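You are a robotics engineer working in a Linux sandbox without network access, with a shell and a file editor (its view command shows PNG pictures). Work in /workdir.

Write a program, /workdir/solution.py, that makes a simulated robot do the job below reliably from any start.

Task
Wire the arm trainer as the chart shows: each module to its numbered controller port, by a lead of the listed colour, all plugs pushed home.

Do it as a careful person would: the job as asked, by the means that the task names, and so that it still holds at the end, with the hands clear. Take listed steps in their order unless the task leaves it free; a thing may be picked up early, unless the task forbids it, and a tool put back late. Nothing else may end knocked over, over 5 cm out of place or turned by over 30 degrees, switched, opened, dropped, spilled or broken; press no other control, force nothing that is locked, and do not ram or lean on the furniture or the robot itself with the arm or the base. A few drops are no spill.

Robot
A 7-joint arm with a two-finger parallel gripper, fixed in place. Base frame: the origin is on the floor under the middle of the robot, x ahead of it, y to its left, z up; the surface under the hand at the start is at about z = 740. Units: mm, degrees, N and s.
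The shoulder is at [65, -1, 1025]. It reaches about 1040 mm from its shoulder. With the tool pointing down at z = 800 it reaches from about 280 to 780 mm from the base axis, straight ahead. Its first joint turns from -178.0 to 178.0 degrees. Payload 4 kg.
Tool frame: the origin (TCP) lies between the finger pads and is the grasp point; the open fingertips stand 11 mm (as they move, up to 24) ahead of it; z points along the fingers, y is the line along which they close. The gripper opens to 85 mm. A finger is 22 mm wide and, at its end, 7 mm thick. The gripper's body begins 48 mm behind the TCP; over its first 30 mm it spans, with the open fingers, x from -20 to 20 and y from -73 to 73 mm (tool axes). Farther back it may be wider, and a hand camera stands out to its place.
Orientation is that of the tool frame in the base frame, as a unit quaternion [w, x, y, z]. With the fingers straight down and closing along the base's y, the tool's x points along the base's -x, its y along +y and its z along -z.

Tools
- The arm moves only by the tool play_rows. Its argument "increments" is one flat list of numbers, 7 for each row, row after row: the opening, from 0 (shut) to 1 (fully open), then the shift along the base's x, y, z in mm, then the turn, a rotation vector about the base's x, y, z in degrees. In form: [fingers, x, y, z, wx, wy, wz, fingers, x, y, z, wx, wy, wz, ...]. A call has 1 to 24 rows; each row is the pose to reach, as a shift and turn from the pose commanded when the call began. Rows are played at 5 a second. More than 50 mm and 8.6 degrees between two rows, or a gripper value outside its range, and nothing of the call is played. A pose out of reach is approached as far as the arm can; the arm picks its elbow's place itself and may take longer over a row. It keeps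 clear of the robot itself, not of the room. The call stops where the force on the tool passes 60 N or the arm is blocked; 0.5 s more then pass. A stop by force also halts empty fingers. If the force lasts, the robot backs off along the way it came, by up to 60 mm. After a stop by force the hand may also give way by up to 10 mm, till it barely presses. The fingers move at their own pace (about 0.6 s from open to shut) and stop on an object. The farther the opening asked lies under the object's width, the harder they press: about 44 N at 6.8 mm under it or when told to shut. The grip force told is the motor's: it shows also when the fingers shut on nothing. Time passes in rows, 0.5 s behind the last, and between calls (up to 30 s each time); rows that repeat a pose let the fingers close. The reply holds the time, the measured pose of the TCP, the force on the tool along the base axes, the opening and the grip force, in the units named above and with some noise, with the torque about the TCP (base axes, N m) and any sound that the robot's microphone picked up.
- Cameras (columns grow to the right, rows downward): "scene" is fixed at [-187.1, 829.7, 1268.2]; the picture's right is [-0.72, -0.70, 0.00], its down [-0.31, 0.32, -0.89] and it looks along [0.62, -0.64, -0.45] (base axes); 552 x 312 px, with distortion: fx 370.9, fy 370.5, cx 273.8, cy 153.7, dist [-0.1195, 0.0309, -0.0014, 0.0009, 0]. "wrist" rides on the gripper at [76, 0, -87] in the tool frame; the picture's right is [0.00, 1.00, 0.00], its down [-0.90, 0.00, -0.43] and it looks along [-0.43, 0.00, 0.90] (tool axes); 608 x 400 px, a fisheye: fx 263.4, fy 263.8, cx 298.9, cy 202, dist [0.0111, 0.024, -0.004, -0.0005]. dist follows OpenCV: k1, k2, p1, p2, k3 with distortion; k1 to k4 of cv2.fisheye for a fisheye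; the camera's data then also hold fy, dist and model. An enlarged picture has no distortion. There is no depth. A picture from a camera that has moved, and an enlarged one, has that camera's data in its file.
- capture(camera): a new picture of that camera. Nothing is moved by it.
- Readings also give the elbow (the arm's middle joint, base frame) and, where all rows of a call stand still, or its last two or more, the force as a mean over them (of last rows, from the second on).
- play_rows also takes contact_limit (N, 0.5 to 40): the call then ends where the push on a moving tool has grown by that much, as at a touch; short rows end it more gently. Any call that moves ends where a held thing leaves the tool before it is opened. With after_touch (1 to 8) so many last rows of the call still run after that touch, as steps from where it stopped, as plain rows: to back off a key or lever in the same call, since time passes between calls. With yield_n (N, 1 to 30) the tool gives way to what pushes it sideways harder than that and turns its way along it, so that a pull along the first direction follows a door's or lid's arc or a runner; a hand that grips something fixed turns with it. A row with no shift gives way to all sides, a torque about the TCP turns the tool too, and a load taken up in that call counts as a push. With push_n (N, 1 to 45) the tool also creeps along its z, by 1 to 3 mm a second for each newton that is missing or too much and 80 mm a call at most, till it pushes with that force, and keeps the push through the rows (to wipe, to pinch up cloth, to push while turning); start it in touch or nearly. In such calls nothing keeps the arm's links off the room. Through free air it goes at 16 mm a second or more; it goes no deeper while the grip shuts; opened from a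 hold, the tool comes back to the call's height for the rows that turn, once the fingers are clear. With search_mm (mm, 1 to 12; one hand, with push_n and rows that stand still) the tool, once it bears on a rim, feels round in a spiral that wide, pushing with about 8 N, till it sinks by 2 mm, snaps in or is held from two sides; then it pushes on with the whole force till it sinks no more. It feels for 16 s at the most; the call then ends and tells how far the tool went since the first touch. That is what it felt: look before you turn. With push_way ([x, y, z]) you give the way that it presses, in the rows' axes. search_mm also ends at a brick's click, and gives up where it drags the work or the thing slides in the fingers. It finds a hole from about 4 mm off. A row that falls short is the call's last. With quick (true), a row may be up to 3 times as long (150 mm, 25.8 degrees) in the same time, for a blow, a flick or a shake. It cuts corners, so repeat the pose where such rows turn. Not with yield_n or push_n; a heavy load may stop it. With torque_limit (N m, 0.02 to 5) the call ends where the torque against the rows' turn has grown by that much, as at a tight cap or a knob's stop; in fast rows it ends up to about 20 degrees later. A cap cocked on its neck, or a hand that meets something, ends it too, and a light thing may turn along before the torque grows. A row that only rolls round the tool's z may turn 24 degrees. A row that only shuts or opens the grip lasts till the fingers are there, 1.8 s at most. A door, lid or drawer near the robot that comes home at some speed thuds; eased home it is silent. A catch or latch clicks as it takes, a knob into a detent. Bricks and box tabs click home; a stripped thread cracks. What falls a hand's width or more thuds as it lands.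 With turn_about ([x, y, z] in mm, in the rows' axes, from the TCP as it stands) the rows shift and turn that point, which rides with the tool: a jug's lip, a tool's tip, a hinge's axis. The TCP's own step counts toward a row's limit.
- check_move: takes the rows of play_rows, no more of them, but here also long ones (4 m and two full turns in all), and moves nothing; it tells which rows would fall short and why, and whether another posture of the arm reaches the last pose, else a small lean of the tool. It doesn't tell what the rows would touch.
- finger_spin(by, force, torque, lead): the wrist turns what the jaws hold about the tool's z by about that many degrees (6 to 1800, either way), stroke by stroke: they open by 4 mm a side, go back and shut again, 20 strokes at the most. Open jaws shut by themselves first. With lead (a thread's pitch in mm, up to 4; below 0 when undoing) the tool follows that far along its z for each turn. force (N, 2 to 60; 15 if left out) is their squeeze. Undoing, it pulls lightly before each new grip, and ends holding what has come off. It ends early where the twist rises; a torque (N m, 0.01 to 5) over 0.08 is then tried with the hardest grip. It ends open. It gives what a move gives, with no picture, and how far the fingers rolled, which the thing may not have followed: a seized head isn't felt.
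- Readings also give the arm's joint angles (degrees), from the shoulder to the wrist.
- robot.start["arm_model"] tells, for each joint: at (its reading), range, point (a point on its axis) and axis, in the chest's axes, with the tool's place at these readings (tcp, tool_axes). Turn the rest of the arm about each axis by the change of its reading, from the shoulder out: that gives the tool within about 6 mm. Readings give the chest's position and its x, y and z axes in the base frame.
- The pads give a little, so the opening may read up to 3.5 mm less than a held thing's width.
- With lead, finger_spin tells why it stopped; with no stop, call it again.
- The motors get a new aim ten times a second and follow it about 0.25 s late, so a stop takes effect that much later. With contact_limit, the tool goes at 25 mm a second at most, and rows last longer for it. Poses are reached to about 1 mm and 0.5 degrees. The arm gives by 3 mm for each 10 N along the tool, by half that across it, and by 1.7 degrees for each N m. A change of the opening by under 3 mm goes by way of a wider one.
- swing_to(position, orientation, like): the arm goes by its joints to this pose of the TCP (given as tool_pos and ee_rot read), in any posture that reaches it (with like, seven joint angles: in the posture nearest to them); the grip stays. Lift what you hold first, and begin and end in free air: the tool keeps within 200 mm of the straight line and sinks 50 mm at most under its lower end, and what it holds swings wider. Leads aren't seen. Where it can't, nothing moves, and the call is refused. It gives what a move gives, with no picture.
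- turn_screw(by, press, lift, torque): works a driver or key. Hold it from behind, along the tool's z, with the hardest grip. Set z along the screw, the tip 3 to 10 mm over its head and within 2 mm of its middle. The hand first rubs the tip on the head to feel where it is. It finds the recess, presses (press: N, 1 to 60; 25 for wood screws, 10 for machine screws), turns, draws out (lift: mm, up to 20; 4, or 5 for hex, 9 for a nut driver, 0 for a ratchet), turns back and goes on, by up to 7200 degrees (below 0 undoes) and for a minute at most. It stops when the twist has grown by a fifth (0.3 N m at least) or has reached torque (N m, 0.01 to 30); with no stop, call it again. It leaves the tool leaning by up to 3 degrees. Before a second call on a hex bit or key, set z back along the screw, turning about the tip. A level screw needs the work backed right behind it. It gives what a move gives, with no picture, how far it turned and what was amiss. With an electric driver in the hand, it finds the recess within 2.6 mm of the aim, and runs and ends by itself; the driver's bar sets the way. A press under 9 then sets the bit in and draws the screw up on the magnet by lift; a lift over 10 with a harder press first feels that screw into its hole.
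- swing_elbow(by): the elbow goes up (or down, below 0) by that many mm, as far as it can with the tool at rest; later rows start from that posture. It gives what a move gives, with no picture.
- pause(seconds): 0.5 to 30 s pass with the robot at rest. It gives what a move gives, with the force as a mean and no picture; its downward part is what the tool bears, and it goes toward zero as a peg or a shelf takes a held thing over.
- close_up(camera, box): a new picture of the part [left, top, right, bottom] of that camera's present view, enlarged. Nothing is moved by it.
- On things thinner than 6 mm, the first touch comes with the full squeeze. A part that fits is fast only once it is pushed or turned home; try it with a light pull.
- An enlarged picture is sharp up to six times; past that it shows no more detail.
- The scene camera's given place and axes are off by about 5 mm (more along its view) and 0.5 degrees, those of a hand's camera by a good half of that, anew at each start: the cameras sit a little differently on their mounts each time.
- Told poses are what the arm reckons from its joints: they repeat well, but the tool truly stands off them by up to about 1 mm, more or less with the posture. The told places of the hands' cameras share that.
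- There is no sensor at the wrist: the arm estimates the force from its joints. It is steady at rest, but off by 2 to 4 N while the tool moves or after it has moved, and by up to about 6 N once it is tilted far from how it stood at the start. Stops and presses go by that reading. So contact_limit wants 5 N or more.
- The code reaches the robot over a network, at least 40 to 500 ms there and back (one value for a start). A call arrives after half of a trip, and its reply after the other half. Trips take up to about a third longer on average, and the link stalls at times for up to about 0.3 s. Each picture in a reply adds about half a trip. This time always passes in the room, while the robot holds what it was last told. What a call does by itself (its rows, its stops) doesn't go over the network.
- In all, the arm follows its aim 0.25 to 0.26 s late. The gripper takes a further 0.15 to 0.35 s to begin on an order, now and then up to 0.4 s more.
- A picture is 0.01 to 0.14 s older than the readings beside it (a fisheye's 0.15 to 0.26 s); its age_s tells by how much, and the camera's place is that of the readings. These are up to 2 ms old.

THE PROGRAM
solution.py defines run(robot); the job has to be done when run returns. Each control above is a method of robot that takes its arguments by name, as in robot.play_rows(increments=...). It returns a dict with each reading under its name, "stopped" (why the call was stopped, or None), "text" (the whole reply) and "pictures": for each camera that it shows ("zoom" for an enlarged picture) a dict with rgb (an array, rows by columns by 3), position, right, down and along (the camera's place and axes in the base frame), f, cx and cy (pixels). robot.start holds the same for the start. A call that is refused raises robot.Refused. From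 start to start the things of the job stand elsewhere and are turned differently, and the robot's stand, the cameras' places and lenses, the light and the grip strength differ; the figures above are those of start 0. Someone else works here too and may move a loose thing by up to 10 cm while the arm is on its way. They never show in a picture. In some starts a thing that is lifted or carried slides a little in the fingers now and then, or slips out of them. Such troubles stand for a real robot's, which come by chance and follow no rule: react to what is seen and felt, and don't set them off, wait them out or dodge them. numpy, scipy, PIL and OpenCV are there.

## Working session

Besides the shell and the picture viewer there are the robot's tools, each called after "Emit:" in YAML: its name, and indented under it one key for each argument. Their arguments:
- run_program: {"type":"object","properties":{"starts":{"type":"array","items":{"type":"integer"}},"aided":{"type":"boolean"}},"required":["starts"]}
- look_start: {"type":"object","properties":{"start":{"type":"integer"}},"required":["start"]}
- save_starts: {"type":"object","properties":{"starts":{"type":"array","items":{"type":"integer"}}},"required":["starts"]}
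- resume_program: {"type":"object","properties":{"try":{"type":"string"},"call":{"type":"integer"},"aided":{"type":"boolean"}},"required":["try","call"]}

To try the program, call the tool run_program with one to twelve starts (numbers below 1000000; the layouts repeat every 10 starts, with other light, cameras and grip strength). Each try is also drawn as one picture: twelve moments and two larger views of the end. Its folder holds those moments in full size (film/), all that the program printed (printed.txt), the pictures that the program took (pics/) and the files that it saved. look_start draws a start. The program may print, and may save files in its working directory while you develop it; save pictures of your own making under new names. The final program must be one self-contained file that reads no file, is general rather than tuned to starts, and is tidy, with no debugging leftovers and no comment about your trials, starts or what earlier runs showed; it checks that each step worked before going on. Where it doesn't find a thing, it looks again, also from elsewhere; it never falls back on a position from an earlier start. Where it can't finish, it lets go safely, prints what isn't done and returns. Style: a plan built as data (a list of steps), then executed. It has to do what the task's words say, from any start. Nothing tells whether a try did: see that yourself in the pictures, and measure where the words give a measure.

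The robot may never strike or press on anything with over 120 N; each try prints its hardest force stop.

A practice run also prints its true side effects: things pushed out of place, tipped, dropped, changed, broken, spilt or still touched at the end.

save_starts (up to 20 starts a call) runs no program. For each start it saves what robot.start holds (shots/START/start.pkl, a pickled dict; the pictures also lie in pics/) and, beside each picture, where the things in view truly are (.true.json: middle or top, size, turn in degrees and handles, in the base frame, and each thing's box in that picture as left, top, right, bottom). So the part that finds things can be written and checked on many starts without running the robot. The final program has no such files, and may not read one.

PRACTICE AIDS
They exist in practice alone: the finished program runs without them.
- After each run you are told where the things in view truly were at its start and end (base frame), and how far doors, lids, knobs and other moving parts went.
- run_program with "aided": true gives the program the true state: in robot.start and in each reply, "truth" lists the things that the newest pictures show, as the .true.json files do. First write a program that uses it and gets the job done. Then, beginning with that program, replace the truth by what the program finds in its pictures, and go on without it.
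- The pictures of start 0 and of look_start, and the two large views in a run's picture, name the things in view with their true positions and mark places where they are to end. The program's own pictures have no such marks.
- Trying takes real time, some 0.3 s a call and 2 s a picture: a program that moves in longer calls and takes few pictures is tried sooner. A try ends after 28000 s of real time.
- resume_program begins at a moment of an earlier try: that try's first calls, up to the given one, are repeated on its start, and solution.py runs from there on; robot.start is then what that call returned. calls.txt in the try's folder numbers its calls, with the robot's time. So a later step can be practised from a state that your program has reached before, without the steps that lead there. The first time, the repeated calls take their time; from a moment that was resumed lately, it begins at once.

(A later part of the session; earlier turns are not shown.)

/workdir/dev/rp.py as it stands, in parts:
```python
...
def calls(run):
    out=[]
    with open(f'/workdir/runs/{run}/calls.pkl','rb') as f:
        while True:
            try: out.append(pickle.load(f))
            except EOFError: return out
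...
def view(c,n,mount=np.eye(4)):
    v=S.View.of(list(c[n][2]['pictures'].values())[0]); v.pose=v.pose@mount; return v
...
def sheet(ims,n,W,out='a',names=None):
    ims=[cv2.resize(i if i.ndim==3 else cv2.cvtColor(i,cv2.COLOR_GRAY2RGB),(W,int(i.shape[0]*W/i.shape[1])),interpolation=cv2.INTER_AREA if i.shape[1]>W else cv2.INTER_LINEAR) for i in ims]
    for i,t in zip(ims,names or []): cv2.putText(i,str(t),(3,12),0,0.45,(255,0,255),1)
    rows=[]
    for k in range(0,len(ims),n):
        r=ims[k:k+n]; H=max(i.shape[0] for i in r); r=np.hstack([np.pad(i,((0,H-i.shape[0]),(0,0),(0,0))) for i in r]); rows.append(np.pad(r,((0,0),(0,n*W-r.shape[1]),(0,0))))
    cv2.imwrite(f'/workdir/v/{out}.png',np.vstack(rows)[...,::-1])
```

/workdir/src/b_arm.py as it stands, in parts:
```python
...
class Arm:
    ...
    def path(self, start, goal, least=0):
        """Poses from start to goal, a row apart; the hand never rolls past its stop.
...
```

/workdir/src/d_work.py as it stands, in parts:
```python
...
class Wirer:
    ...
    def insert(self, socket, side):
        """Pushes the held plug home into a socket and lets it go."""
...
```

View /workdir/v/a.png

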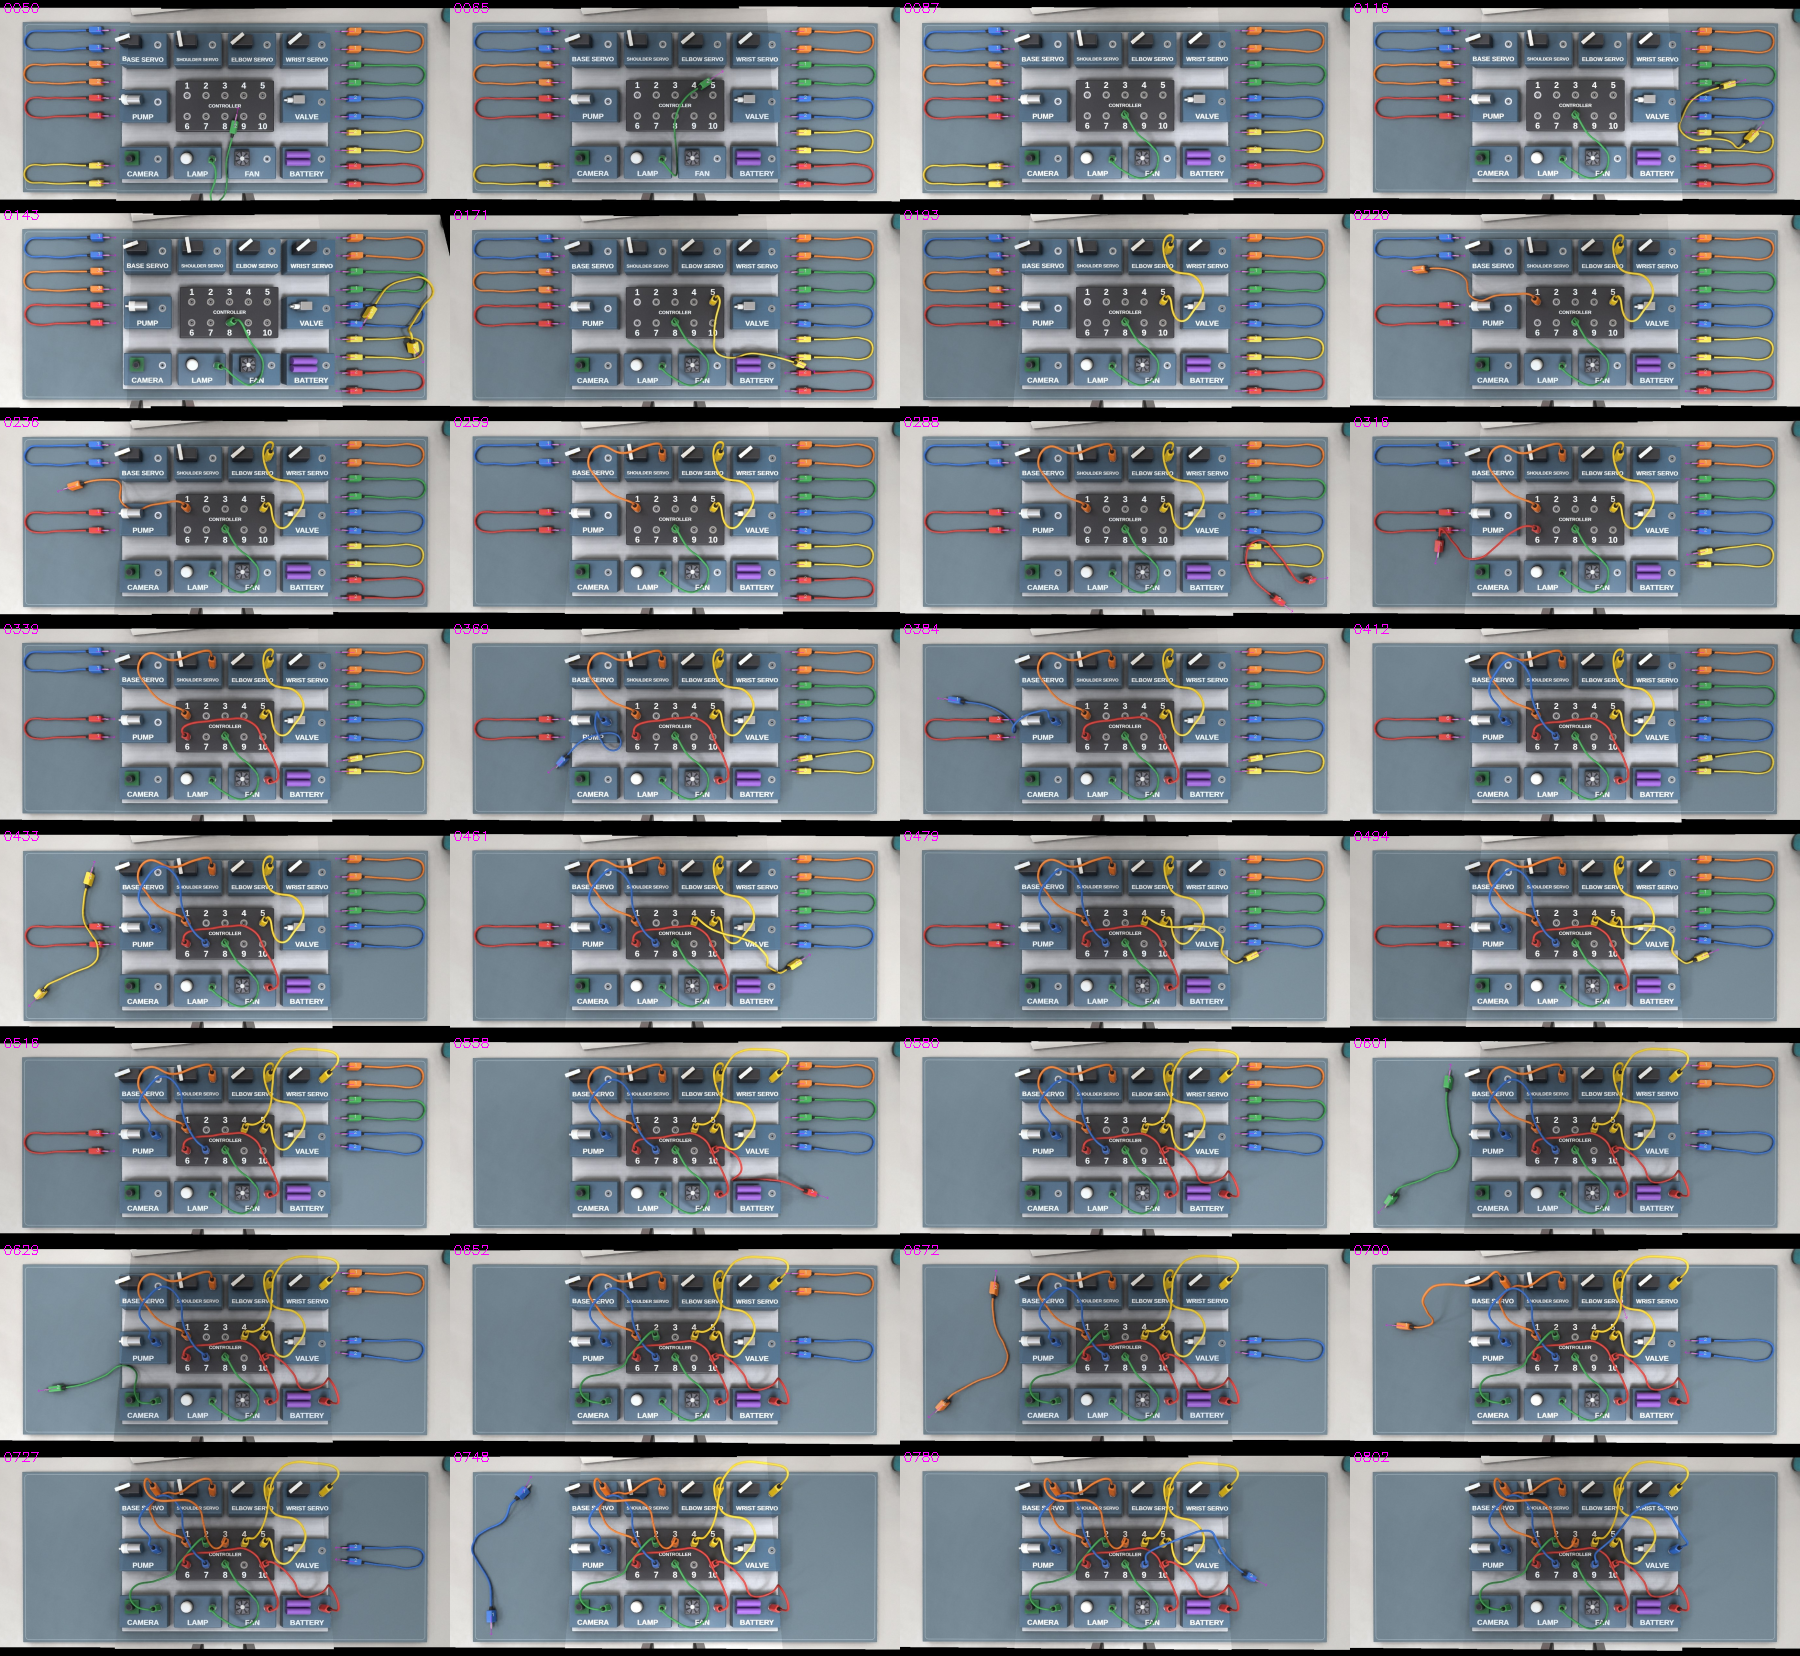

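```bash
cd /workdir && grep "OPENING" runs/013_start3[1356]/log.txt | sed 's/runs.013_start//; s/.log.txt//' | tr '\n' ' '; echo; for s in 31 33 35 36; do echo $s; grep "held tip\|] pick\|TROUBLE" runs/013_start$s/log.txt | sed 's/.*pick.*grasp \([0-9]*\).*/|g\1/; s/.*held tip \[\([-0-9]*\)[.0-9]*, [-.0-9]*, \([0-9]*.[0-9]\)[0-9]*\] angle \([0-9]*\).*/\2@\3/; s/.*TROUBLE.*/T/' | tr '\n' ' ' | cut -c1-900; echo; done; cat > dev/t.py <<'E'
import sys; sys.path.insert(0,'/workdir/dev')
from rp import *
ims=[];names=[]
for s,ns in ((31,(463,702)),(33,(324,634,819,833,1044)),(35,(290,321,352,707)),(36,(1250,))):
    c=calls(f'013_start{s}')
    for n in ns: ims.append(view(c,n).rgb); names.append(f'{s}:{n}')
sheet(ims,6,300,names=names)
E
python dev/t.py
```

```text
31:[466] OPENING 14.90 31:[705] OPENING 15.20 33:[327] OPENING 16.80 33:[330] OPENING 16.80 33:[341] OPENING 16.80 33:[344] OPENING 16.80 33:[637] OPENING 16.50 33:[822] OPENING 16.80 33:[825] OPENING 16.80 33:[1047] OPENING 17.70 33:[1051] OPENING 0.00 33:[1100] OPENING 4.90 35:[293] OPENING 16.70 35:[324] OPENING 16.30 35:[355] OPENING 16.70 35:[358] OPENING 16.70 35:[710] OPENING 16.70 36:[1253] OPENING 16.60 
31
|g5 47.2@34 48.0@34 |g34 |g10 46.7@39 47.3@42 |g5 47.0@34 48.9@36 T |g10 47.4@39 T |g9 48.8@38 49.2@38 |g12 47.5@40 48.1@40 |g10 46.4@39 47.3@40 |g18 47.9@45 |g18 48.5@45 48.5@45 |g18 46.7@44 46.5@44 T |g11 48.6@43 49.4@43 |g18 46.4@44 46.6@44 |g12 46.4@42 46.9@43 |g21 |g7 48.1@34 48.4@34 48.5@35 |g27 |g10 46.0@39 46.3@39 |g34 |g48 |g18 48.3@45 49.1@45 |g5 47.0@34 45.6@39 49.3@40 49.3@40 48.8@37 |g10 45.2@40 45.6@40 |g27 |g5 47.2@34 47.0@35 |g7 48.5@34 48.5@34 |g22 |g5 47.5@34 47.9@34 |g7 55.5@34 55.7@34 |g41 |g5 46.4@34 46.9@34 46.9@34 |g10 44.7@42 45.3@42 

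33
|g5 47.5@34 48.3@38 T |g5 50.4@37 50.2@37 50.2@37 |g15 45.3@45 45.5@45 |g5 46.9@34 47.6@35 |g16 45.7@45 45.8@45 |g5 47.0@35 47.9@35 |g19 48.2@44 |g5 49.1@35 49.4@35 49.4@35 |g7 46.3@35 46.8@35 |g10 46.4@39 48.0@42 53.7@42 48.7@40 55.8@17 46.7@40 44.5@55 T |g15 T |g15 T 47.7@35 46.2@39 |g10 47.9@33 47.5@35 |g20 |g13 47.5@39 47.6@39 |g5 46.8@34 45.9@38 |g106 |g5 47.8@35 48.4@35 48.1@35 |g34 |g6 47.7@35 48.2@35 |g5 48.2@35 48.9@35 49.2@34 48.7@34 48.5@34 49.0@34 48.8@34 48.6@34 |g5 49.7@34 49.3@35 50.0@35 |g28 |g7 46.6@35 45.8@40 |g15 45.3@44 44.4@45 45.0@45 44.9@45 44.6@45 |g35 |g5 47.2@34 46.5@34 46.9@34 |g55 |g5 T |g9 49.0@34 |g5 47.1@35 |g5 46.9@34 |g5 46.6@35 |g5 47.3@34 |g5 46.1@35 |g5 46.8@34 |g5 46.7@34 |g20 |g5 46.6@34 46.5@33 48.2@32 49.4@32 48.9@32 |g18 T |g41 |g11 46.3@39 46.2@39 T 

35
|g7 46.9@35 47.3@35 |g34 47.4@35 47.6@36 |g34 |g5 46.6@34 47.2@35 |g10 46.0@40 45.4@46 |g16 45.5@45 45.5@45 |g7 47.7@35 49.7@39 |g19 47.8@45 |g17 45.7@45 |g17 46.7@44 46.6@44 |g5 46.6@35 47.3@35 T |g5 49.5@33 51.8@35 T |g5 49.3@34 51.0@36 T |g5 T |g7 48.0@35 48.5@35 48.6@35 |g19 48.6@46 49.8@49 |g27 |g5 47.5@34 48.0@34 |g17 44.8@45 44.8@45 |g20 |g5 46.7@35 46.8@35 47.0@35 46.7@35 46.5@36 46.8@35 |g7 48.3@34 48.9@34 49.0@34 48.8@35 48.7@35 48.8@35 48.7@35 48.6@35 49.2@35 T |g15 45.2@45 45.7@45 |g5 46.1@35 46.6@38 |g10 48.9@42 49.6@42 |g28 |g5 46.7@35 47.3@35 47.2@35 47.6@36 47.5@36 47.5@36 47.6@36 47.6@36 47.9@36 48.0@40 47.4@40 47.4@40 |g52 |g11 46.0@40 46.2@42 |g35 |g6 47.4@35 47.5@38 |g43 |g17 46.2@43 |g10 45.8@39 |g10 45.2@40 |g10 45.8@40 |g5 47.0@34 |g10 46.1@40 |g10 45.5@40 |g5 46.7@35 |g5 45.9@35 |g27 |g5 46.8@35 44.5@8 47.4@36 T 

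36
|g5 46.8@35 47.2@36 |g10 45.7@40 45.8@43 |g5 47.1@34 47.6@35 |g16 44.9@45 44.8@45 44.4@45 |g7 48.5@35 48.2@41 |g17 45.7@45 |g5 46.8@35 46.7@35 T |g14 50.1@38 50.4@38 |g10 45.7@40 45.9@45 T |g5 46.8@35 47.2@35 47.1@35 47.1@35 46.8@35 47.0@35 |g17 45.0@45 45.2@45 |g20 |g5 46.9@34 47.2@34 |g7 47.1@35 |g5 47.2@35 |g5 47.8@39 |g5 46.2@35 |g5 46.3@36 |g5 46.5@36 |g5 46.9@35 |g5 47.0@36 |g5 46.9@38 |g5 46.4@35 |g101 |g5 47.1@34 47.0@35 47.3@35 |g10 45.2@40 45.7@40 |g5 47.9@35 47.7@36 47.7@37 |g48 |g11 47.6@40 47.9@40 |g28 |g5 47.6@35 48.4@35 48.2@35 |g48 |g16 45.4@44 44.1@49 43.9@49 |g28 |g5 47.5@35 47.3@38 |g10 46.2@40 |g5 46.4@35 |g5 46.4@34 |g5 46.7@34 |g5 47.4@34 |g5 46.9@34 |g5 46.7@33 |g5 46.8@35 |g5 46.6@34 |g5 47.4@34 |g27 |g5 47.2@35 47.5@37 |g10 46.5@40 46.3@43 46.1@43 |g5 46.5@35 |g5 46.2@35 |g5 46.2@35 |g5 45.5@35 |g5 46.8@35 |g5 46.2@35 |g5 46.8@35 |g5 45.9@35 |g5 46.7@35 |g5 46.1@
```

View /workdir/v/a.png

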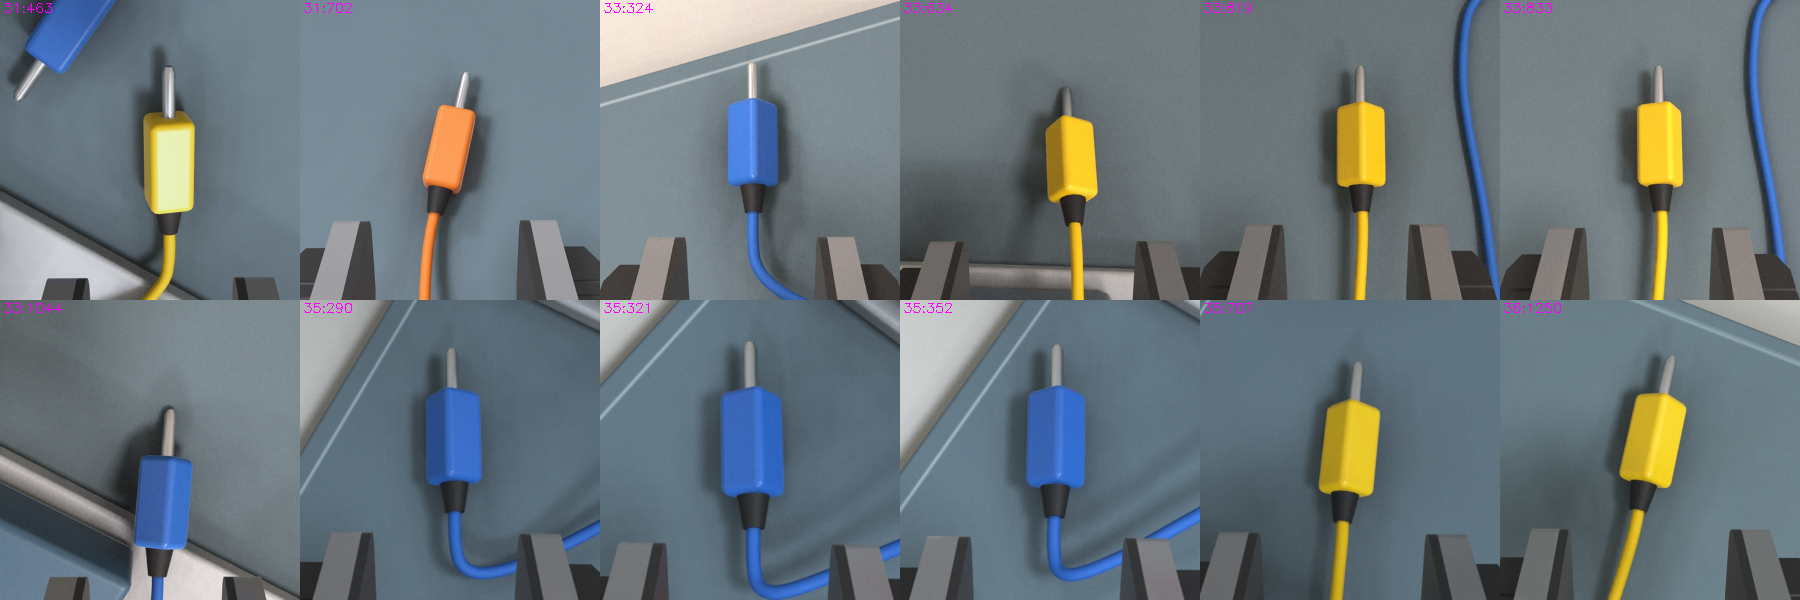

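```bash
cd /workdir && wc -l src/*.py && cat src/a_base.py src/b_arm.py
```

```text
  378 src/a_base.py
  185 src/b_arm.py
  395 src/c_survey.py
  653 src/d_work.py
   57 src/hook.py
 1668 total
"""Wires the arm trainer as its chart shows.

The hand camera surveys the trainer and reads the chart; from that a plan is made, one step for
each lead. A plug lies flat but goes in upright, so it is gripped at a slant from behind and the
hand then tips over. While the first plug of a lead is carried, the second hangs free and is laid
down where it can be gripped in the same way.

Poses are 4 x 4 matrices in the base frame (or stacks of them); units are mm, degrees and N.
A plug's frame lies in the middle of its body, with x along the pin.
"""
from collections import namedtuple
from contextlib import suppress
from functools import lru_cache

import cv2
import numpy as np
from numpy.linalg import inv, norm
from scipy.optimize import least_squares, linear_sum_assignment
from scipy.spatial.distance import cdist
from scipy.spatial.transform import Rotation

AHEAD, ASIDE, UP = np.eye(3)
TABLE_Z = 740.0

# The leads.
BODY = np.array([13.0, 6.0, 6.0])       # half sizes of a plug's body
ROUNDING = 2.1                          # radius of its edges
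TIP = np.array([27.0, 0.0, 0.0])        # end of the pin
BOOT = np.array([-21.0, 0.0, 0.0])      # where the cable leaves the plug
PIN = 14.0
PLUG_HEIGHT = 36.0                      # of a seated plug
CABLE = 284.0
BEND = 22.0                             # the length over which a hanging cable bends

# Range of hue; strong and weak channel; their least contrast; brightness from which glare sets in.
COLOURS = {"red": (-12, 12, 0, 2, 0.34, 170),
           "orange": (12, 39, 0, 2, 0.39, 170),
           "yellow": (39, 70, 0, 2, 0.33, 170),
           "green": (105, 160, 1, 2, 0.20, 190),
           "blue": (205, 236, 2, 1, 0.22, 255)}

# The trainer: boxes as (left, right, near, far), heights above the mat.
DECK = 30.0                             # tops of the controller and the modules
RING_DEPTH = 0.7                        # a socket's ring shows this far under the deck
MAT = (-437, 437, -183, 183)
PLATE = (-220, 220, -160, 160)
CONTROLLER = (-98, 98, -50, 50)
MODULE = (-80, 20, -40, 24)             # from its socket, as are the next two
MODULE_PART = (-76, -22, -16, 24)
MODULE_LABEL = (-79, 19, -39, -18)

# The hand.
STROKE = 85.0
FINGERTIP = 23.8                        # ahead of the TCP when nearly shut
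PAD = 11.0                              # half a finger's width
AJAR = 25.0                             # the opening with which a plug is approached and left

UNFIT = 1000.0                          # a pose that costs this much can't be used


class Trouble(Exception):
    """A step didn't work out as it should."""


# ---------------------------------------------------------------------------- geometry

def wrap(angle):
    return (angle + 180) % 360 - 180


def heading(angle):
    angle = np.radians(angle)
    return np.stack([np.cos(angle), np.sin(angle), np.zeros_like(angle)], -1)


def bearing(vector):
    return np.degrees(np.arctan2(vector[..., 1], vector[..., 0]))


def unit(vector):
    return vector / (norm(vector, axis=-1, keepdims=True) + 1e-9)


def level_distance(a, b):
    return norm(a[..., :2] - b[..., :2], axis=-1)


def euler(order, *angles):
    angles = np.stack(np.broadcast_arrays(*angles), -1)
    turns = Rotation.from_euler(order, angles.reshape(-1, len(order)), degrees=True)
    return turns.as_matrix().reshape(angles.shape[:-1] + (3, 3))


def turn(vector):
    turns = Rotation.from_rotvec(np.reshape(vector, (-1, 3)), degrees=True)
    return turns.as_matrix().reshape(np.shape(vector) + (3,))


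def turn_between(a, b):
    """The rotation vector, in base axes, from the orientation of pose a to that of pose b."""
    return Rotation.from_matrix(b[..., :3, :3] @ inv(a[..., :3, :3])).as_rotvec(degrees=True)


def frame(axes=np.eye(3), origin=(0, 0, 0)):
    pose = np.tile(np.eye(4), np.broadcast_shapes(np.shape(axes)[:-2], np.shape(origin)[:-1]) + (1, 1))
    pose[..., :3, :3], pose[..., :3, 3] = axes, origin
    return pose


def place(pose):
    return pose[..., :3, 3]


def shifted(pose, shift):
    return frame(pose[..., :3, :3], place(pose) + shift)


def apply(pose, points):
    """Points given in the pose's frame, in the base frame."""
    points = np.asarray(points, float)
    origin = place(pose) if pose.ndim == 2 or points.ndim == 1 else place(pose)[..., None, :]
    return points @ np.swapaxes(pose[..., :3, :3], -1, -2) + origin


def grid(*ranges):
    """All combinations of the values, one to a row."""
    return np.stack(np.meshgrid(*ranges, indexing="ij"), -1).reshape(-1, len(ranges)).astype(float)


def corners(box, z=0.0):
    left, right, near, far = box
    return np.array([[left, near, z], [right, near, z], [right, far, z], [left, far, z]], float)


def raster(box, step):
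    """The points of a box as the pixels of a picture taken from above."""
    left, right, near, far = box
    x, y = np.meshgrid(np.arange(left, right, step), np.arange(far, near, -step))
    return np.dstack([x, y, np.zeros_like(x)])


def attitude(side, lean):
    """Tool axes with the camera toward the bearing `side` and the fingers leaning that way."""
    return euler("ZYX", side, -np.asarray(lean), 180)


def tilt_and_spin(pose):
    """A tool's orientation as its tilt from straight down (a rotation vector) and its camera's bearing."""
    along = pose[..., :3, 2]
    axis = np.cross(-UP, along)
    size = norm(axis, axis=-1, keepdims=True) + 1e-12
    tilt = axis / size * np.degrees(np.arctan2(size, -along[..., 2:]))
    return tilt, bearing((turn(-tilt) @ pose[..., :3, :3])[..., 0])


def shortfall(value, least, ample):
    """The cost of a margin: 0 where it is ample, 10 at the least that will do, unfit below that."""
    return 10 * np.clip((ample - value) / (ample - least), 0, None) + UNFIT * (value < least)


# ---------------------------------------------------------------------------- pictures

def pick_out(image, pixels):
    return cv2.remap(image, pixels.astype(np.float32), None, cv2.INTER_LINEAR)


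class View:
    """A picture together with the camera that took it."""

    def __init__(self, rgb, pose, focal, centre, model=None, dist=None):
        self.rgb, self.pose, self.model, self.dist = rgb, pose, model, dist
        self.focal, self.centre = np.array(focal, float), np.array(centre, float)

    @classmethod
    def of(cls, picture):
        axes = np.column_stack([picture["right"], picture["down"], picture["along"]])
        pose = frame(Rotation.from_matrix(axes).as_matrix(), picture["position"])
        return cls(picture["rgb"], pose, (picture["f"], picture.get("fy", picture["f"])),
                   (picture["cx"], picture["cy"]), picture.get("model"), picture.get("dist"))

    def pixels(self, local):
        """Where points given in the camera's frame appear."""
        if self.model == "fisheye":
            radius = norm(local[..., :2], axis=-1, keepdims=True) + 1e-9
            angle = np.arctan2(radius, local[..., 2:])
            plane = local[..., :2] / radius * angle * np.polyval([*self.dist[3::-1], 1], angle ** 2)
        else:
            plane = local[..., :2] / np.maximum(local[..., 2:], 1e-3)
            if self.dist is not None:
                k1, k2, _, _, k3 = self.dist
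                squared = np.minimum((plane ** 2).sum(-1, keepdims=True), 1.5)
                plane = plane * np.polyval([k3, k2, k1, 1], squared)
        return plane * self.focal + self.centre

    def project(self, points):
        return self.pixels(apply(inv(self.pose), points))

    def scale(self, point):
        """Pixels to the mm at that point."""
        return self.focal[0] / apply(inv(self.pose), point)[..., 2]

    def on_level(self, pixels, z):
        """The points at height z that the pixels of an undistorted picture show."""
        plane = (np.asarray(pixels) - self.centre) / self.focal
        ray = np.concatenate([plane, np.ones_like(plane[..., :1])], -1) @ self.pose[:3, :3].T
        return place(self.pose) + ray * ((z - self.pose[2, 3]) / ray[..., 2])[..., None]

    def sample(self, points, image=None):
        """The picture (or an image that matches it) at a two-dimensional array of points."""
        return pick_out(self.rgb if image is None else image, self.project(points))

    def cover(self, image, pose, half_sizes, value):
        """Paints over a box where it shows, in an image that matches the picture."""
        outline = self.project(apply(pose, grid((-1, 1), (-1, 1), (-1, 1)) * half_sizes))
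        return cv2.fillConvexPoly(image, cv2.convexHull(np.rint(outline).astype(np.int32)), value)


def white_balance(rgb):
    """Gains that make the picture's brighter parts grey."""
    pixels = rgb.reshape(-1, 3).astype(np.float32) + 1
    pale = pixels.min(1)
    pixels = pixels[(pale > np.percentile(pale, 55)) & (pixels.max(1) < 250)]
    return 1 / np.median(pixels / pixels.mean(1, keepdims=True), 0)


def tints(rgb, gains, slack=0):
    """For each colour of lead, how strongly the pixels have it; over 1 is beyond doubt."""
    balanced = cv2.GaussianBlur(rgb.astype(np.float32) * gains.astype(np.float32), (0, 0), 0.6)
    hue, _, value = cv2.split(cv2.cvtColor(balanced, cv2.COLOR_RGB2HSV))
    return {name: ((hue - low + slack) % 360 < high - low + 2 * slack)
            * np.clip((balanced[..., strong] - balanced[..., weak]) / least / (np.minimum(value, glare) + 25), 0, 2)
            for name, (low, high, strong, weak, least, glare) in COLOURS.items()}


def colour_masks(rgb, gains):
    return {name: (tint > 1).astype(np.uint8) for name, tint in tints(rgb, gains).items()}


def morph(mask, operation, radius):
    size = 2 * max(1, int(round(radius))) + 1
    return cv2.morphologyEx(mask, operation, cv2.getStructuringElement(cv2.MORPH_ELLIPSE, (size, size)))


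def blobs(mask):
    """The pixels (column, row) of each connected part of a mask."""
    count, labels, boxes, _ = cv2.connectedComponentsWithStats(mask)
    return [np.argwhere(labels[y:y + h, x:x + w] == k)[:, ::-1] + (x, y)
            for k, (x, y, w, h, _) in enumerate(boxes) if k]


def find_rings(view, plane, box, least):
    """The empty sockets that show within a box on a plane, best first."""
    step, half = 0.4, 23
    radius = np.hypot(*np.mgrid[-half:half + 1, -half:half + 1]) * step
    ring = 1.0 * ((radius > 4.4) & (radius < 7.6)) + 0.8 * ((radius > 2.2) & (radius < 3.0))
    points = apply(plane, raster(box, step))
    score = cv2.matchTemplate(view.sample(points).min(2).astype(np.float32),
                              cv2.GaussianBlur(ring.astype(np.float32), (0, 0), 0.8), cv2.TM_CCOEFF_NORMED)
    peaks = (score == morph(score, cv2.MORPH_DILATE, 10)) & (score > least)
    found = []
    for y, x in sorted(np.argwhere(peaks[1:-1, 1:-1]) + 1, key=lambda at: -score[at[0], at[1]]):
        dx, dy = [(a - c) / (2 * (a - 2 * b + c) - 1e-9)
                  for a, b, c in (score[y, x - 1:x + 2], score[y - 1:y + 2, x])]
        found.append(points[y + half, x + half] + plane[:3, :2] @ [dx * step, -dy * step])
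    return found


# ---------------------------------------------------------------------------- a plug in a picture

# Points on the edges of pin and boot: place along the plug; radius; the edge's slope, if it runs lengthwise;
# its weight; the way along the plug in which colour lies; angles round the plug from the camera's side.
ROUND_EDGES = np.array([(*edge, angle) for *edge, angles in [
    (26.75, 0.7, np.nan, 2.0, 0, (-25, 25)),
    (25.65, 1.2, -0.45, 1.0, 0, (-90, 90)),
    (23.5, 1.7, 0.0, 0.6, 0, (-90, 90)),
    (20.0, 1.7, 0.0, 0.6, 0, (-90, 90)),
    (-13.0, 3.9, np.nan, 1.2, 1, (-45, -15, 15, 45)),
    (-16.5, 3.3, 0.17, 0.6, 0, (-90, 90)),
    (-19.5, 2.8, 0.17, 0.6, 0, (-90, 90)),
    (-21.0, 1.9, np.nan, 1.5, -1, (-25, 25))] for angle in angles])

# Points of a plug, and how much it counts that they have its colour.
PATCHES = np.vstack([grid((-9, -3, 3, 9), (-2.5, 2.5), (0,), (0.125,)), [[-23.5, 0, 0, 0.15]],
                     grid((-19, -17.5, 20, 24), (0,), (0,), (-0.25,))])
PIN_AND_BOOT = grid((19, 21.5, 24, -16.5, -18, -19.5), (0,), (0,))
REVERSED = frame(euler("Z", 180))


def contour(eye):
    """The edges of a plug as they show from each of these places in its frame.

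    Gives points, the way the edge runs at each, the way to its coloured side, and their weights.
    """
    core, parts = BODY - ROUNDING - [0, 0.05, 0.05], []
    behind = eye[:, :1] < -BODY[0]
    for axis, count, weight in ((AHEAD, 6, 0.6), (ASIDE, 5, 1.0), (UP, 5, 1.0)):
        for sign in (-1, 1):
            corner = 0
            for _ in range(2):
                outward = sign * unit(np.cross(axis, eye - corner))
                corner = np.sign(outward) * core
            points = (corner + ROUNDING * outward)[:, None] + np.outer(np.linspace(-1, 1, count), axis * core)
            across = (points * unit(np.cross(AHEAD, eye))[:, None]).sum(-1)
            hidden = behind & (points[..., 0] < -11) & (abs(across) < 4)
            parts.append((*np.broadcast_arrays(points, axis, -outward[:, None]), weight * ~hidden))
    along, radius, slope, weight, coloured, angle = ROUND_EDGES.T[..., None]
    angle = np.arctan2(eye[:, None, 2:], eye[:, None, 1:2]) + np.radians(angle)
    outward = np.cos(angle) * ASIDE + np.sin(angle) * UP
    runs = np.where(np.isnan(slope), np.cross(AHEAD, outward), AHEAD + slope * outward)
    parts.append((*np.broadcast_arrays(along * AHEAD + radius * outward, runs, coloured * AHEAD),
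                  weight.T * (behind | (coloured.T < 1))))
    return [np.concatenate(part, 1) for part in zip(*parts)]


def edge_map(rgb, blur):
    """Each pixel's edge as cosine and sine of twice its direction; faint edges count like strong ones."""
    image = cv2.GaussianBlur(np.sqrt(rgb.astype(np.float32) + 4), (0, 0), blur)
    image -= 0.5 * image.mean(2, keepdims=True)
    dx, dy = blur * cv2.Sobel(image, -1, 1, 0), blur * cv2.Sobel(image, -1, 0, 1)
    xx, yy, xy = (dx * dx).sum(2), (dy * dy).sum(2), (dx * dy).sum(2)
    return np.dstack([yy - xx, -2 * xy]) / (morph(xx + yy, cv2.MORPH_DILATE, 2 * blur) + 0.4)[..., None]


class Clues:
    """The edges and colours of a picture, to which plugs are fitted."""

    def __init__(self, view, gains, point):
        scale = float(view.scale(point))
        self.view, self.tints = view, tints(view.rgb, gains, slack=8)
        self.shade = np.log(cv2.GaussianBlur(view.rgb.max(2).astype(np.float32), (0, 0), 0.4 * scale) + 10)
        blurs = sorted({max(blur, 0.7 / scale) for blur in (0.7, 0.35, 0.17)}, reverse=True)
        self.levels = [(blur, edge_map(view.rgb, blur * scale)) for blur in blurs]

    def agreement(self, poses, colour, level=-1):
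        """How well plugs at these poses agree with the picture; about 1 for a clear one."""
        (blur, edges), tint = self.levels[level], self.tints[colour]
        local = inv(self.view.pose) @ poses

        def pixels(points):
            return self.view.pixels(apply(local, points))

        points, runs, inward, weights = contour(place(inv(local)))
        at = pixels(points)
        runs, reach = pixels(points + runs) - at, (pixels(points + inward) - at) * (0.35 + 1.5 * blur)
        weights = weights * norm(runs, axis=-1)
        cos, sin = np.moveaxis(unit(runs), -1, 0)
        match = (pick_out(edges, at) * np.dstack([cos * cos - sin * sin, 2 * cos * sin])).sum(-1)
        step = pick_out(tint, at + reach) - pick_out(tint, at - reach)
        match *= np.where(inward.any(-1), np.clip(0.15 + 2.5 * step, 0, 1), 1)
        filled = np.clip(2 * pick_out(tint, pixels(PATCHES[None, :, :3])) - 0.6, 0, 1) @ PATCHES[:, 3]
        gleam = np.tanh(2 * pick_out(self.shade, pixels(PIN_AND_BOOT[None])) @ np.sign(PIN_AND_BOOT[:, 0]) / 3)
        return (match * weights).sum(1) / weights.sum(1) + 0.3 * filled + 0.1 * gleam

    def fit(self, pose, colour, shifts, turns, effort=80):
        """The best pose for a plug near the given one, and its agreement.

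        shifts are three vectors, and turns three angles about the plug's axes, by which it may well be off.
        """
        chance = np.random.default_rng(0)

        def posed(x):
            return shifted(pose @ frame(turn(x[..., 3:] * turns)), x[..., :3] @ shifts)

        trials = chance.normal(size=(40 * effort, 6))
        for level, (blur, _) in enumerate(self.levels):
            for _ in range(5):
                merit = self.agreement(posed(trials), colour, level) - 0.006 * (trials ** 2).sum(1)
                best = trials[np.argsort(-merit)[:effort]]
                a, b, c = best[chance.integers(effort, size=(3, 8 * effort))]
                trials = np.vstack([best, a + 0.6 * (b - c) + chance.normal(0, 0.02 * blur, a.shape)])
        found = posed(best[:1])
        return found[0], self.agreement(found, colour)[0]

    def confirm(self, pose, colour, narrow, wide):
        """Fits a plug within narrow bounds, unless the picture clearly asks for the wide ones."""
        (near, fair), (far, better) = self.fit(pose, colour, *narrow, effort=30), self.fit(pose, colour, *wide)
        dbg("fit near", apply(inv(pose), place(near)), turn_between(frame(), inv(pose) @ near), fair, "far", apply(inv(pose), place(far)), turn_between(frame(), inv(pose) @ far), better)  #D
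        return (far, better) if better > fair + 0.08 else (near, fair)
# ---------------------------------------------------------------------------- the robot

class Arm:
    """The robot's controls, in terms of poses."""

    def __init__(self, robot):
        self.robot = robot
        start = robot.start
        self.take(start)
        self.asked = min(start["opening"], STROKE)
        model = start["arm_model"]
        chest = frame(np.transpose(start["chest axes"]), start["chest position"])
        joints = apply(chest, [*model["point"], model["tcp"]])
        self.shoulder = np.array([*joints[0, :2], joints[1, 2]])
        self.upper, self.fore, self.hand = norm(np.diff(joints[1::2], axis=0), axis=1)
        self.camera = View.of(start["pictures"]["wrist"])
        self.camera_in_tool = inv(self.pose) @ self.camera.pose
        self.mount = frame()            # how the camera truly sits, from where it is told to

    def take(self, reply):
        self.reply = reply
        self.pose = frame(Rotation.from_quat(np.roll(reply["ee_rot"], -1)).as_matrix(), reply["tool_pos"])

    def call(self, name, **arguments):
        try:
            reply = getattr(self.robot, name)(**arguments)
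        except self.robot.Refused as refusal:
            raise Trouble(f"{name} was refused: {refusal}") from refusal
        if "tool_pos" in reply:
            self.take(reply)
        return reply

    def wrist(self, pose):
        """The wrist's place, from the shoulder."""
        return place(pose) - self.hand * pose[..., :3, 2] - self.shoulder

    def posture(self, pose):
        """The joint angles that reach a pose with the elbow up."""
        wrist = self.wrist(pose)
        span = norm(wrist, axis=-1)
        elbow = np.arccos(np.clip((span ** 2 - self.upper ** 2 - self.fore ** 2)
                                  / (2 * self.upper * self.fore), -1, 1))
        shoulder = (np.arccos(wrist[..., 2] / span)
                    - np.arctan2(self.fore * np.sin(elbow), self.upper + self.fore * np.cos(elbow)))
        forearm = euler("ZY", bearing(wrist), np.degrees(shoulder + elbow))
        rest = np.swapaxes(forearm, -1, -2) @ pose[..., :3, :3]
        return np.degrees([np.radians(bearing(wrist)), shoulder, 0 * span, elbow,
                           -np.arctan2(rest[..., 1, 2], rest[..., 0, 2]),
                           np.arccos(np.clip(rest[..., 2, 2], -1, 1)),
                           np.arctan2(rest[..., 2, 1], rest[..., 2, 0])])

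    def strain(self, pose):
        """The cost of a pose for being near the limits of the arm."""
        wrist = self.wrist(pose)
        span = norm(wrist, axis=-1)
        _, shoulder, _, _, _, bend, roll = self.posture(pose)
        spin = abs(wrap(tilt_and_spin(pose)[1] - bearing(wrist)))
        return (shortfall(self.upper + self.fore - span, 14, 45) + shortfall(span, 275, 340)
                + shortfall(norm(wrist[..., :2], axis=-1), 220, 300) + shortfall(shoulder, 0, 16)
                + shortfall(-bend, -110, -95) + shortfall(-spin, -152, -130)
                + (bend > 45) * shortfall(-abs(roll), -170, -150))

    def within_reach(self, pose):
        """The pose, shifted toward the robot or away from it if the usual posture needs that."""
        wrist = self.wrist(pose)
        level, height = norm(wrist[..., :2], axis=-1), wrist[..., 2]
        near = np.sqrt(np.maximum((self.fore + 3) ** 2 - (height - self.upper) ** 2, 222 ** 2))
        far = np.sqrt(np.maximum((self.upper + self.fore - 14.5) ** 2 - height ** 2, 0))
        return shifted(pose, (np.clip(level, near, far) - level)[..., None] * heading(bearing(wrist)))

    def path(self, start, goal, least=0):
        """Poses from start to goal, a row apart; the hand never rolls past its stop.

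        With a least number of rows it sets off and arrives so softly that a hanging lead hardly swings.
        """
        (tilt0, spin0), (tilt1, spin1) = tilt_and_spin(start), tilt_and_spin(goal)
        side0, side1 = bearing(self.wrist(start)), bearing(self.wrist(goal))
        spin = wrap(side1 - side0) + wrap(spin1 - side1) - wrap(spin0 - side0)

        def between(part):
            axes = turn(tilt0 + np.outer(part, tilt1 - tilt0)) @ attitude(spin0 + part * spin, 0)
            return self.within_reach(frame(axes, place(start) + np.outer(part, place(goal) - place(start))))

        fine = between(np.linspace(0, 1, 41))
        rows = max(40 * norm(np.diff(place(fine), axis=0), axis=1).max() / 46,
                   40 * norm(turn_between(fine[:-1], fine[1:]), axis=1).max() / 8, 1)
        count = int(np.ceil(max(1.9 * rows, least) if least else rows))
        part = np.arange(1, count + 1) / count
        poses = between(part ** 3 * (10 - 15 * part + 6 * part ** 2) if least else part)
        return np.concatenate([fine[:1], poses]) if norm(place(fine[0]) - place(start)) > 2 else poses

    def play(self, rows, **options):
        rows = [float(x) for row in rows for x in (self.asked / STROKE, *row)]
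        return self.call("play_rows", increments=rows, **options)

    def move(self, *goals, least=0):
        """Goes through the poses in free air and comes to rest at the last."""
        for attempt in range(3):
            goals = self.follow(goals, least)
            if not goals:
                return
            dbg("SHORT", attempt, place(goals[0]), "from", place(self.pose), self.reply["joint angles"])  #D
            if attempt == 1:
                with suppress(Trouble):
                    self.call("swing_elbow", by=300)
        self.swing(self.within_reach(goals[-1]))

    def follow(self, goals, least):
        """Plays the way through the poses; gives those that are left where the arm fell short."""
        poses, ends = [self.pose], []
        for goal in goals:
            poses += list(self.path(poses[-1], goal, least))
            ends.append(len(poses) - 1)
        poses = np.array(poses + poses[-1:])
        for first in range(1, len(poses), 24):
            part = poses[first:first + 24]
            reply = self.play(np.hstack([place(part) - place(self.pose), turn_between(self.pose, part)]))
            if reply["stopped"]:
                raise Trouble(f"a move was stopped: {reply['stopped']}")
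            if not self.is_at(part[-1]):
                off = norm(place(part) - place(self.pose), axis=1) + 5 * norm(turn_between(self.pose, part), axis=1)
                return [goal for goal, end in zip(goals, ends) if end > first + off.argmin()] or goals[-1:]
        return []

    def glide(self, goal, least=23):
        """Goes to a pose softly, in stages that one call each can play."""
        whole = self.path(self.pose, goal)
        stages = int(np.ceil(len(whole) / 11))
        for stage in range(1, stages + 1):
            self.move(whole[len(whole) * stage // stages - 1], least=least)

    def is_at(self, goal):
        return norm(place(goal) - place(self.pose)) < 4 and norm(turn_between(self.pose, goal)) < 2.5

    def swing(self, goal):
        """Goes to a pose by the joints, into the usual posture."""
        dbg("SWING", place(goal), "from", place(self.pose), self.reply["joint angles"])  #D
        if min(goal[2, 3], self.pose[2, 3]) < TABLE_Z + 190:       # too low for so loose a way
            raise Trouble("the arm didn't get where it should")
        quaternion = np.roll(Rotation.from_matrix(goal[:3, :3]).as_quat(), 1)
        self.call("swing_to", position=place(goal).tolist(), orientation=quaternion.tolist(),
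                  like=self.posture(goal).tolist())
        if not self.is_at(goal):
            raise Trouble("the arm didn't get where it should")

    def unwind(self):
        """Takes up the usual posture if the arm has drifted far from it."""
        if abs(np.array(self.reply["joint angles"]) - self.posture(self.pose)).max() > 35:
            self.swing(self.pose)

    def feel(self, shift, step=2.0, limit=6.0):
        """Moves slowly by a shift, or till the tool touches something; tells whether it did."""
        count = int(np.clip(np.ceil(norm(shift) / step), 1, 24))
        rows = [[*(shift * (k + 1) / count), 0, 0, 0] for k in range(count)]
        return bool(self.play(rows, contact_limit=limit)["stopped"])

    def nudge(self, shift, count=1):
        """Shifts the arm's aim, whatever the tool bears."""
        return self.play([[*(shift * min(k + 1, count) / count), 0, 0, 0] for k in range(count + 1)])

    def fingers(self, opening):
        self.asked = opening
        self.play([[0] * 6] * 2)

    def holds(self):
        return self.asked == 0 and self.reply["opening"] > 2

    def photo(self, points):
        """An enlarged picture from the hand camera that covers the points."""
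        local = apply(inv(self.pose @ self.camera_in_tool @ self.mount), points)
        plane = np.clip(local[:, :2] / np.maximum(local[:, 2:], 1), -1.45, 1.45)
        (x0, y0), (x1, y1) = plane.min(0), plane.max(0)
        quad = self.camera.pixels(grid((x0, x1), (y0, y1), (1,))).reshape(2, 2, 2)
        box = np.array([quad[0, :, 0].max(), quad[:, 0, 1].max(), quad[1, :, 0].min(), quad[:, 1, 1].min()])
        box = np.clip(box, 0, self.camera.rgb.shape[1::-1] * 2)
        view = View.of(self.call("close_up", camera="wrist", box=[int(x) for x in box])["pictures"]["zoom"])
        view.pose = view.pose @ self.mount
        return view

    def aimed(self, point, distance, side, lean):
        """The pose from which the camera looks straight at a point."""
        axes = attitude(side, lean)
        return frame(axes, point - axes @ apply(self.camera_in_tool, distance * UP))
```

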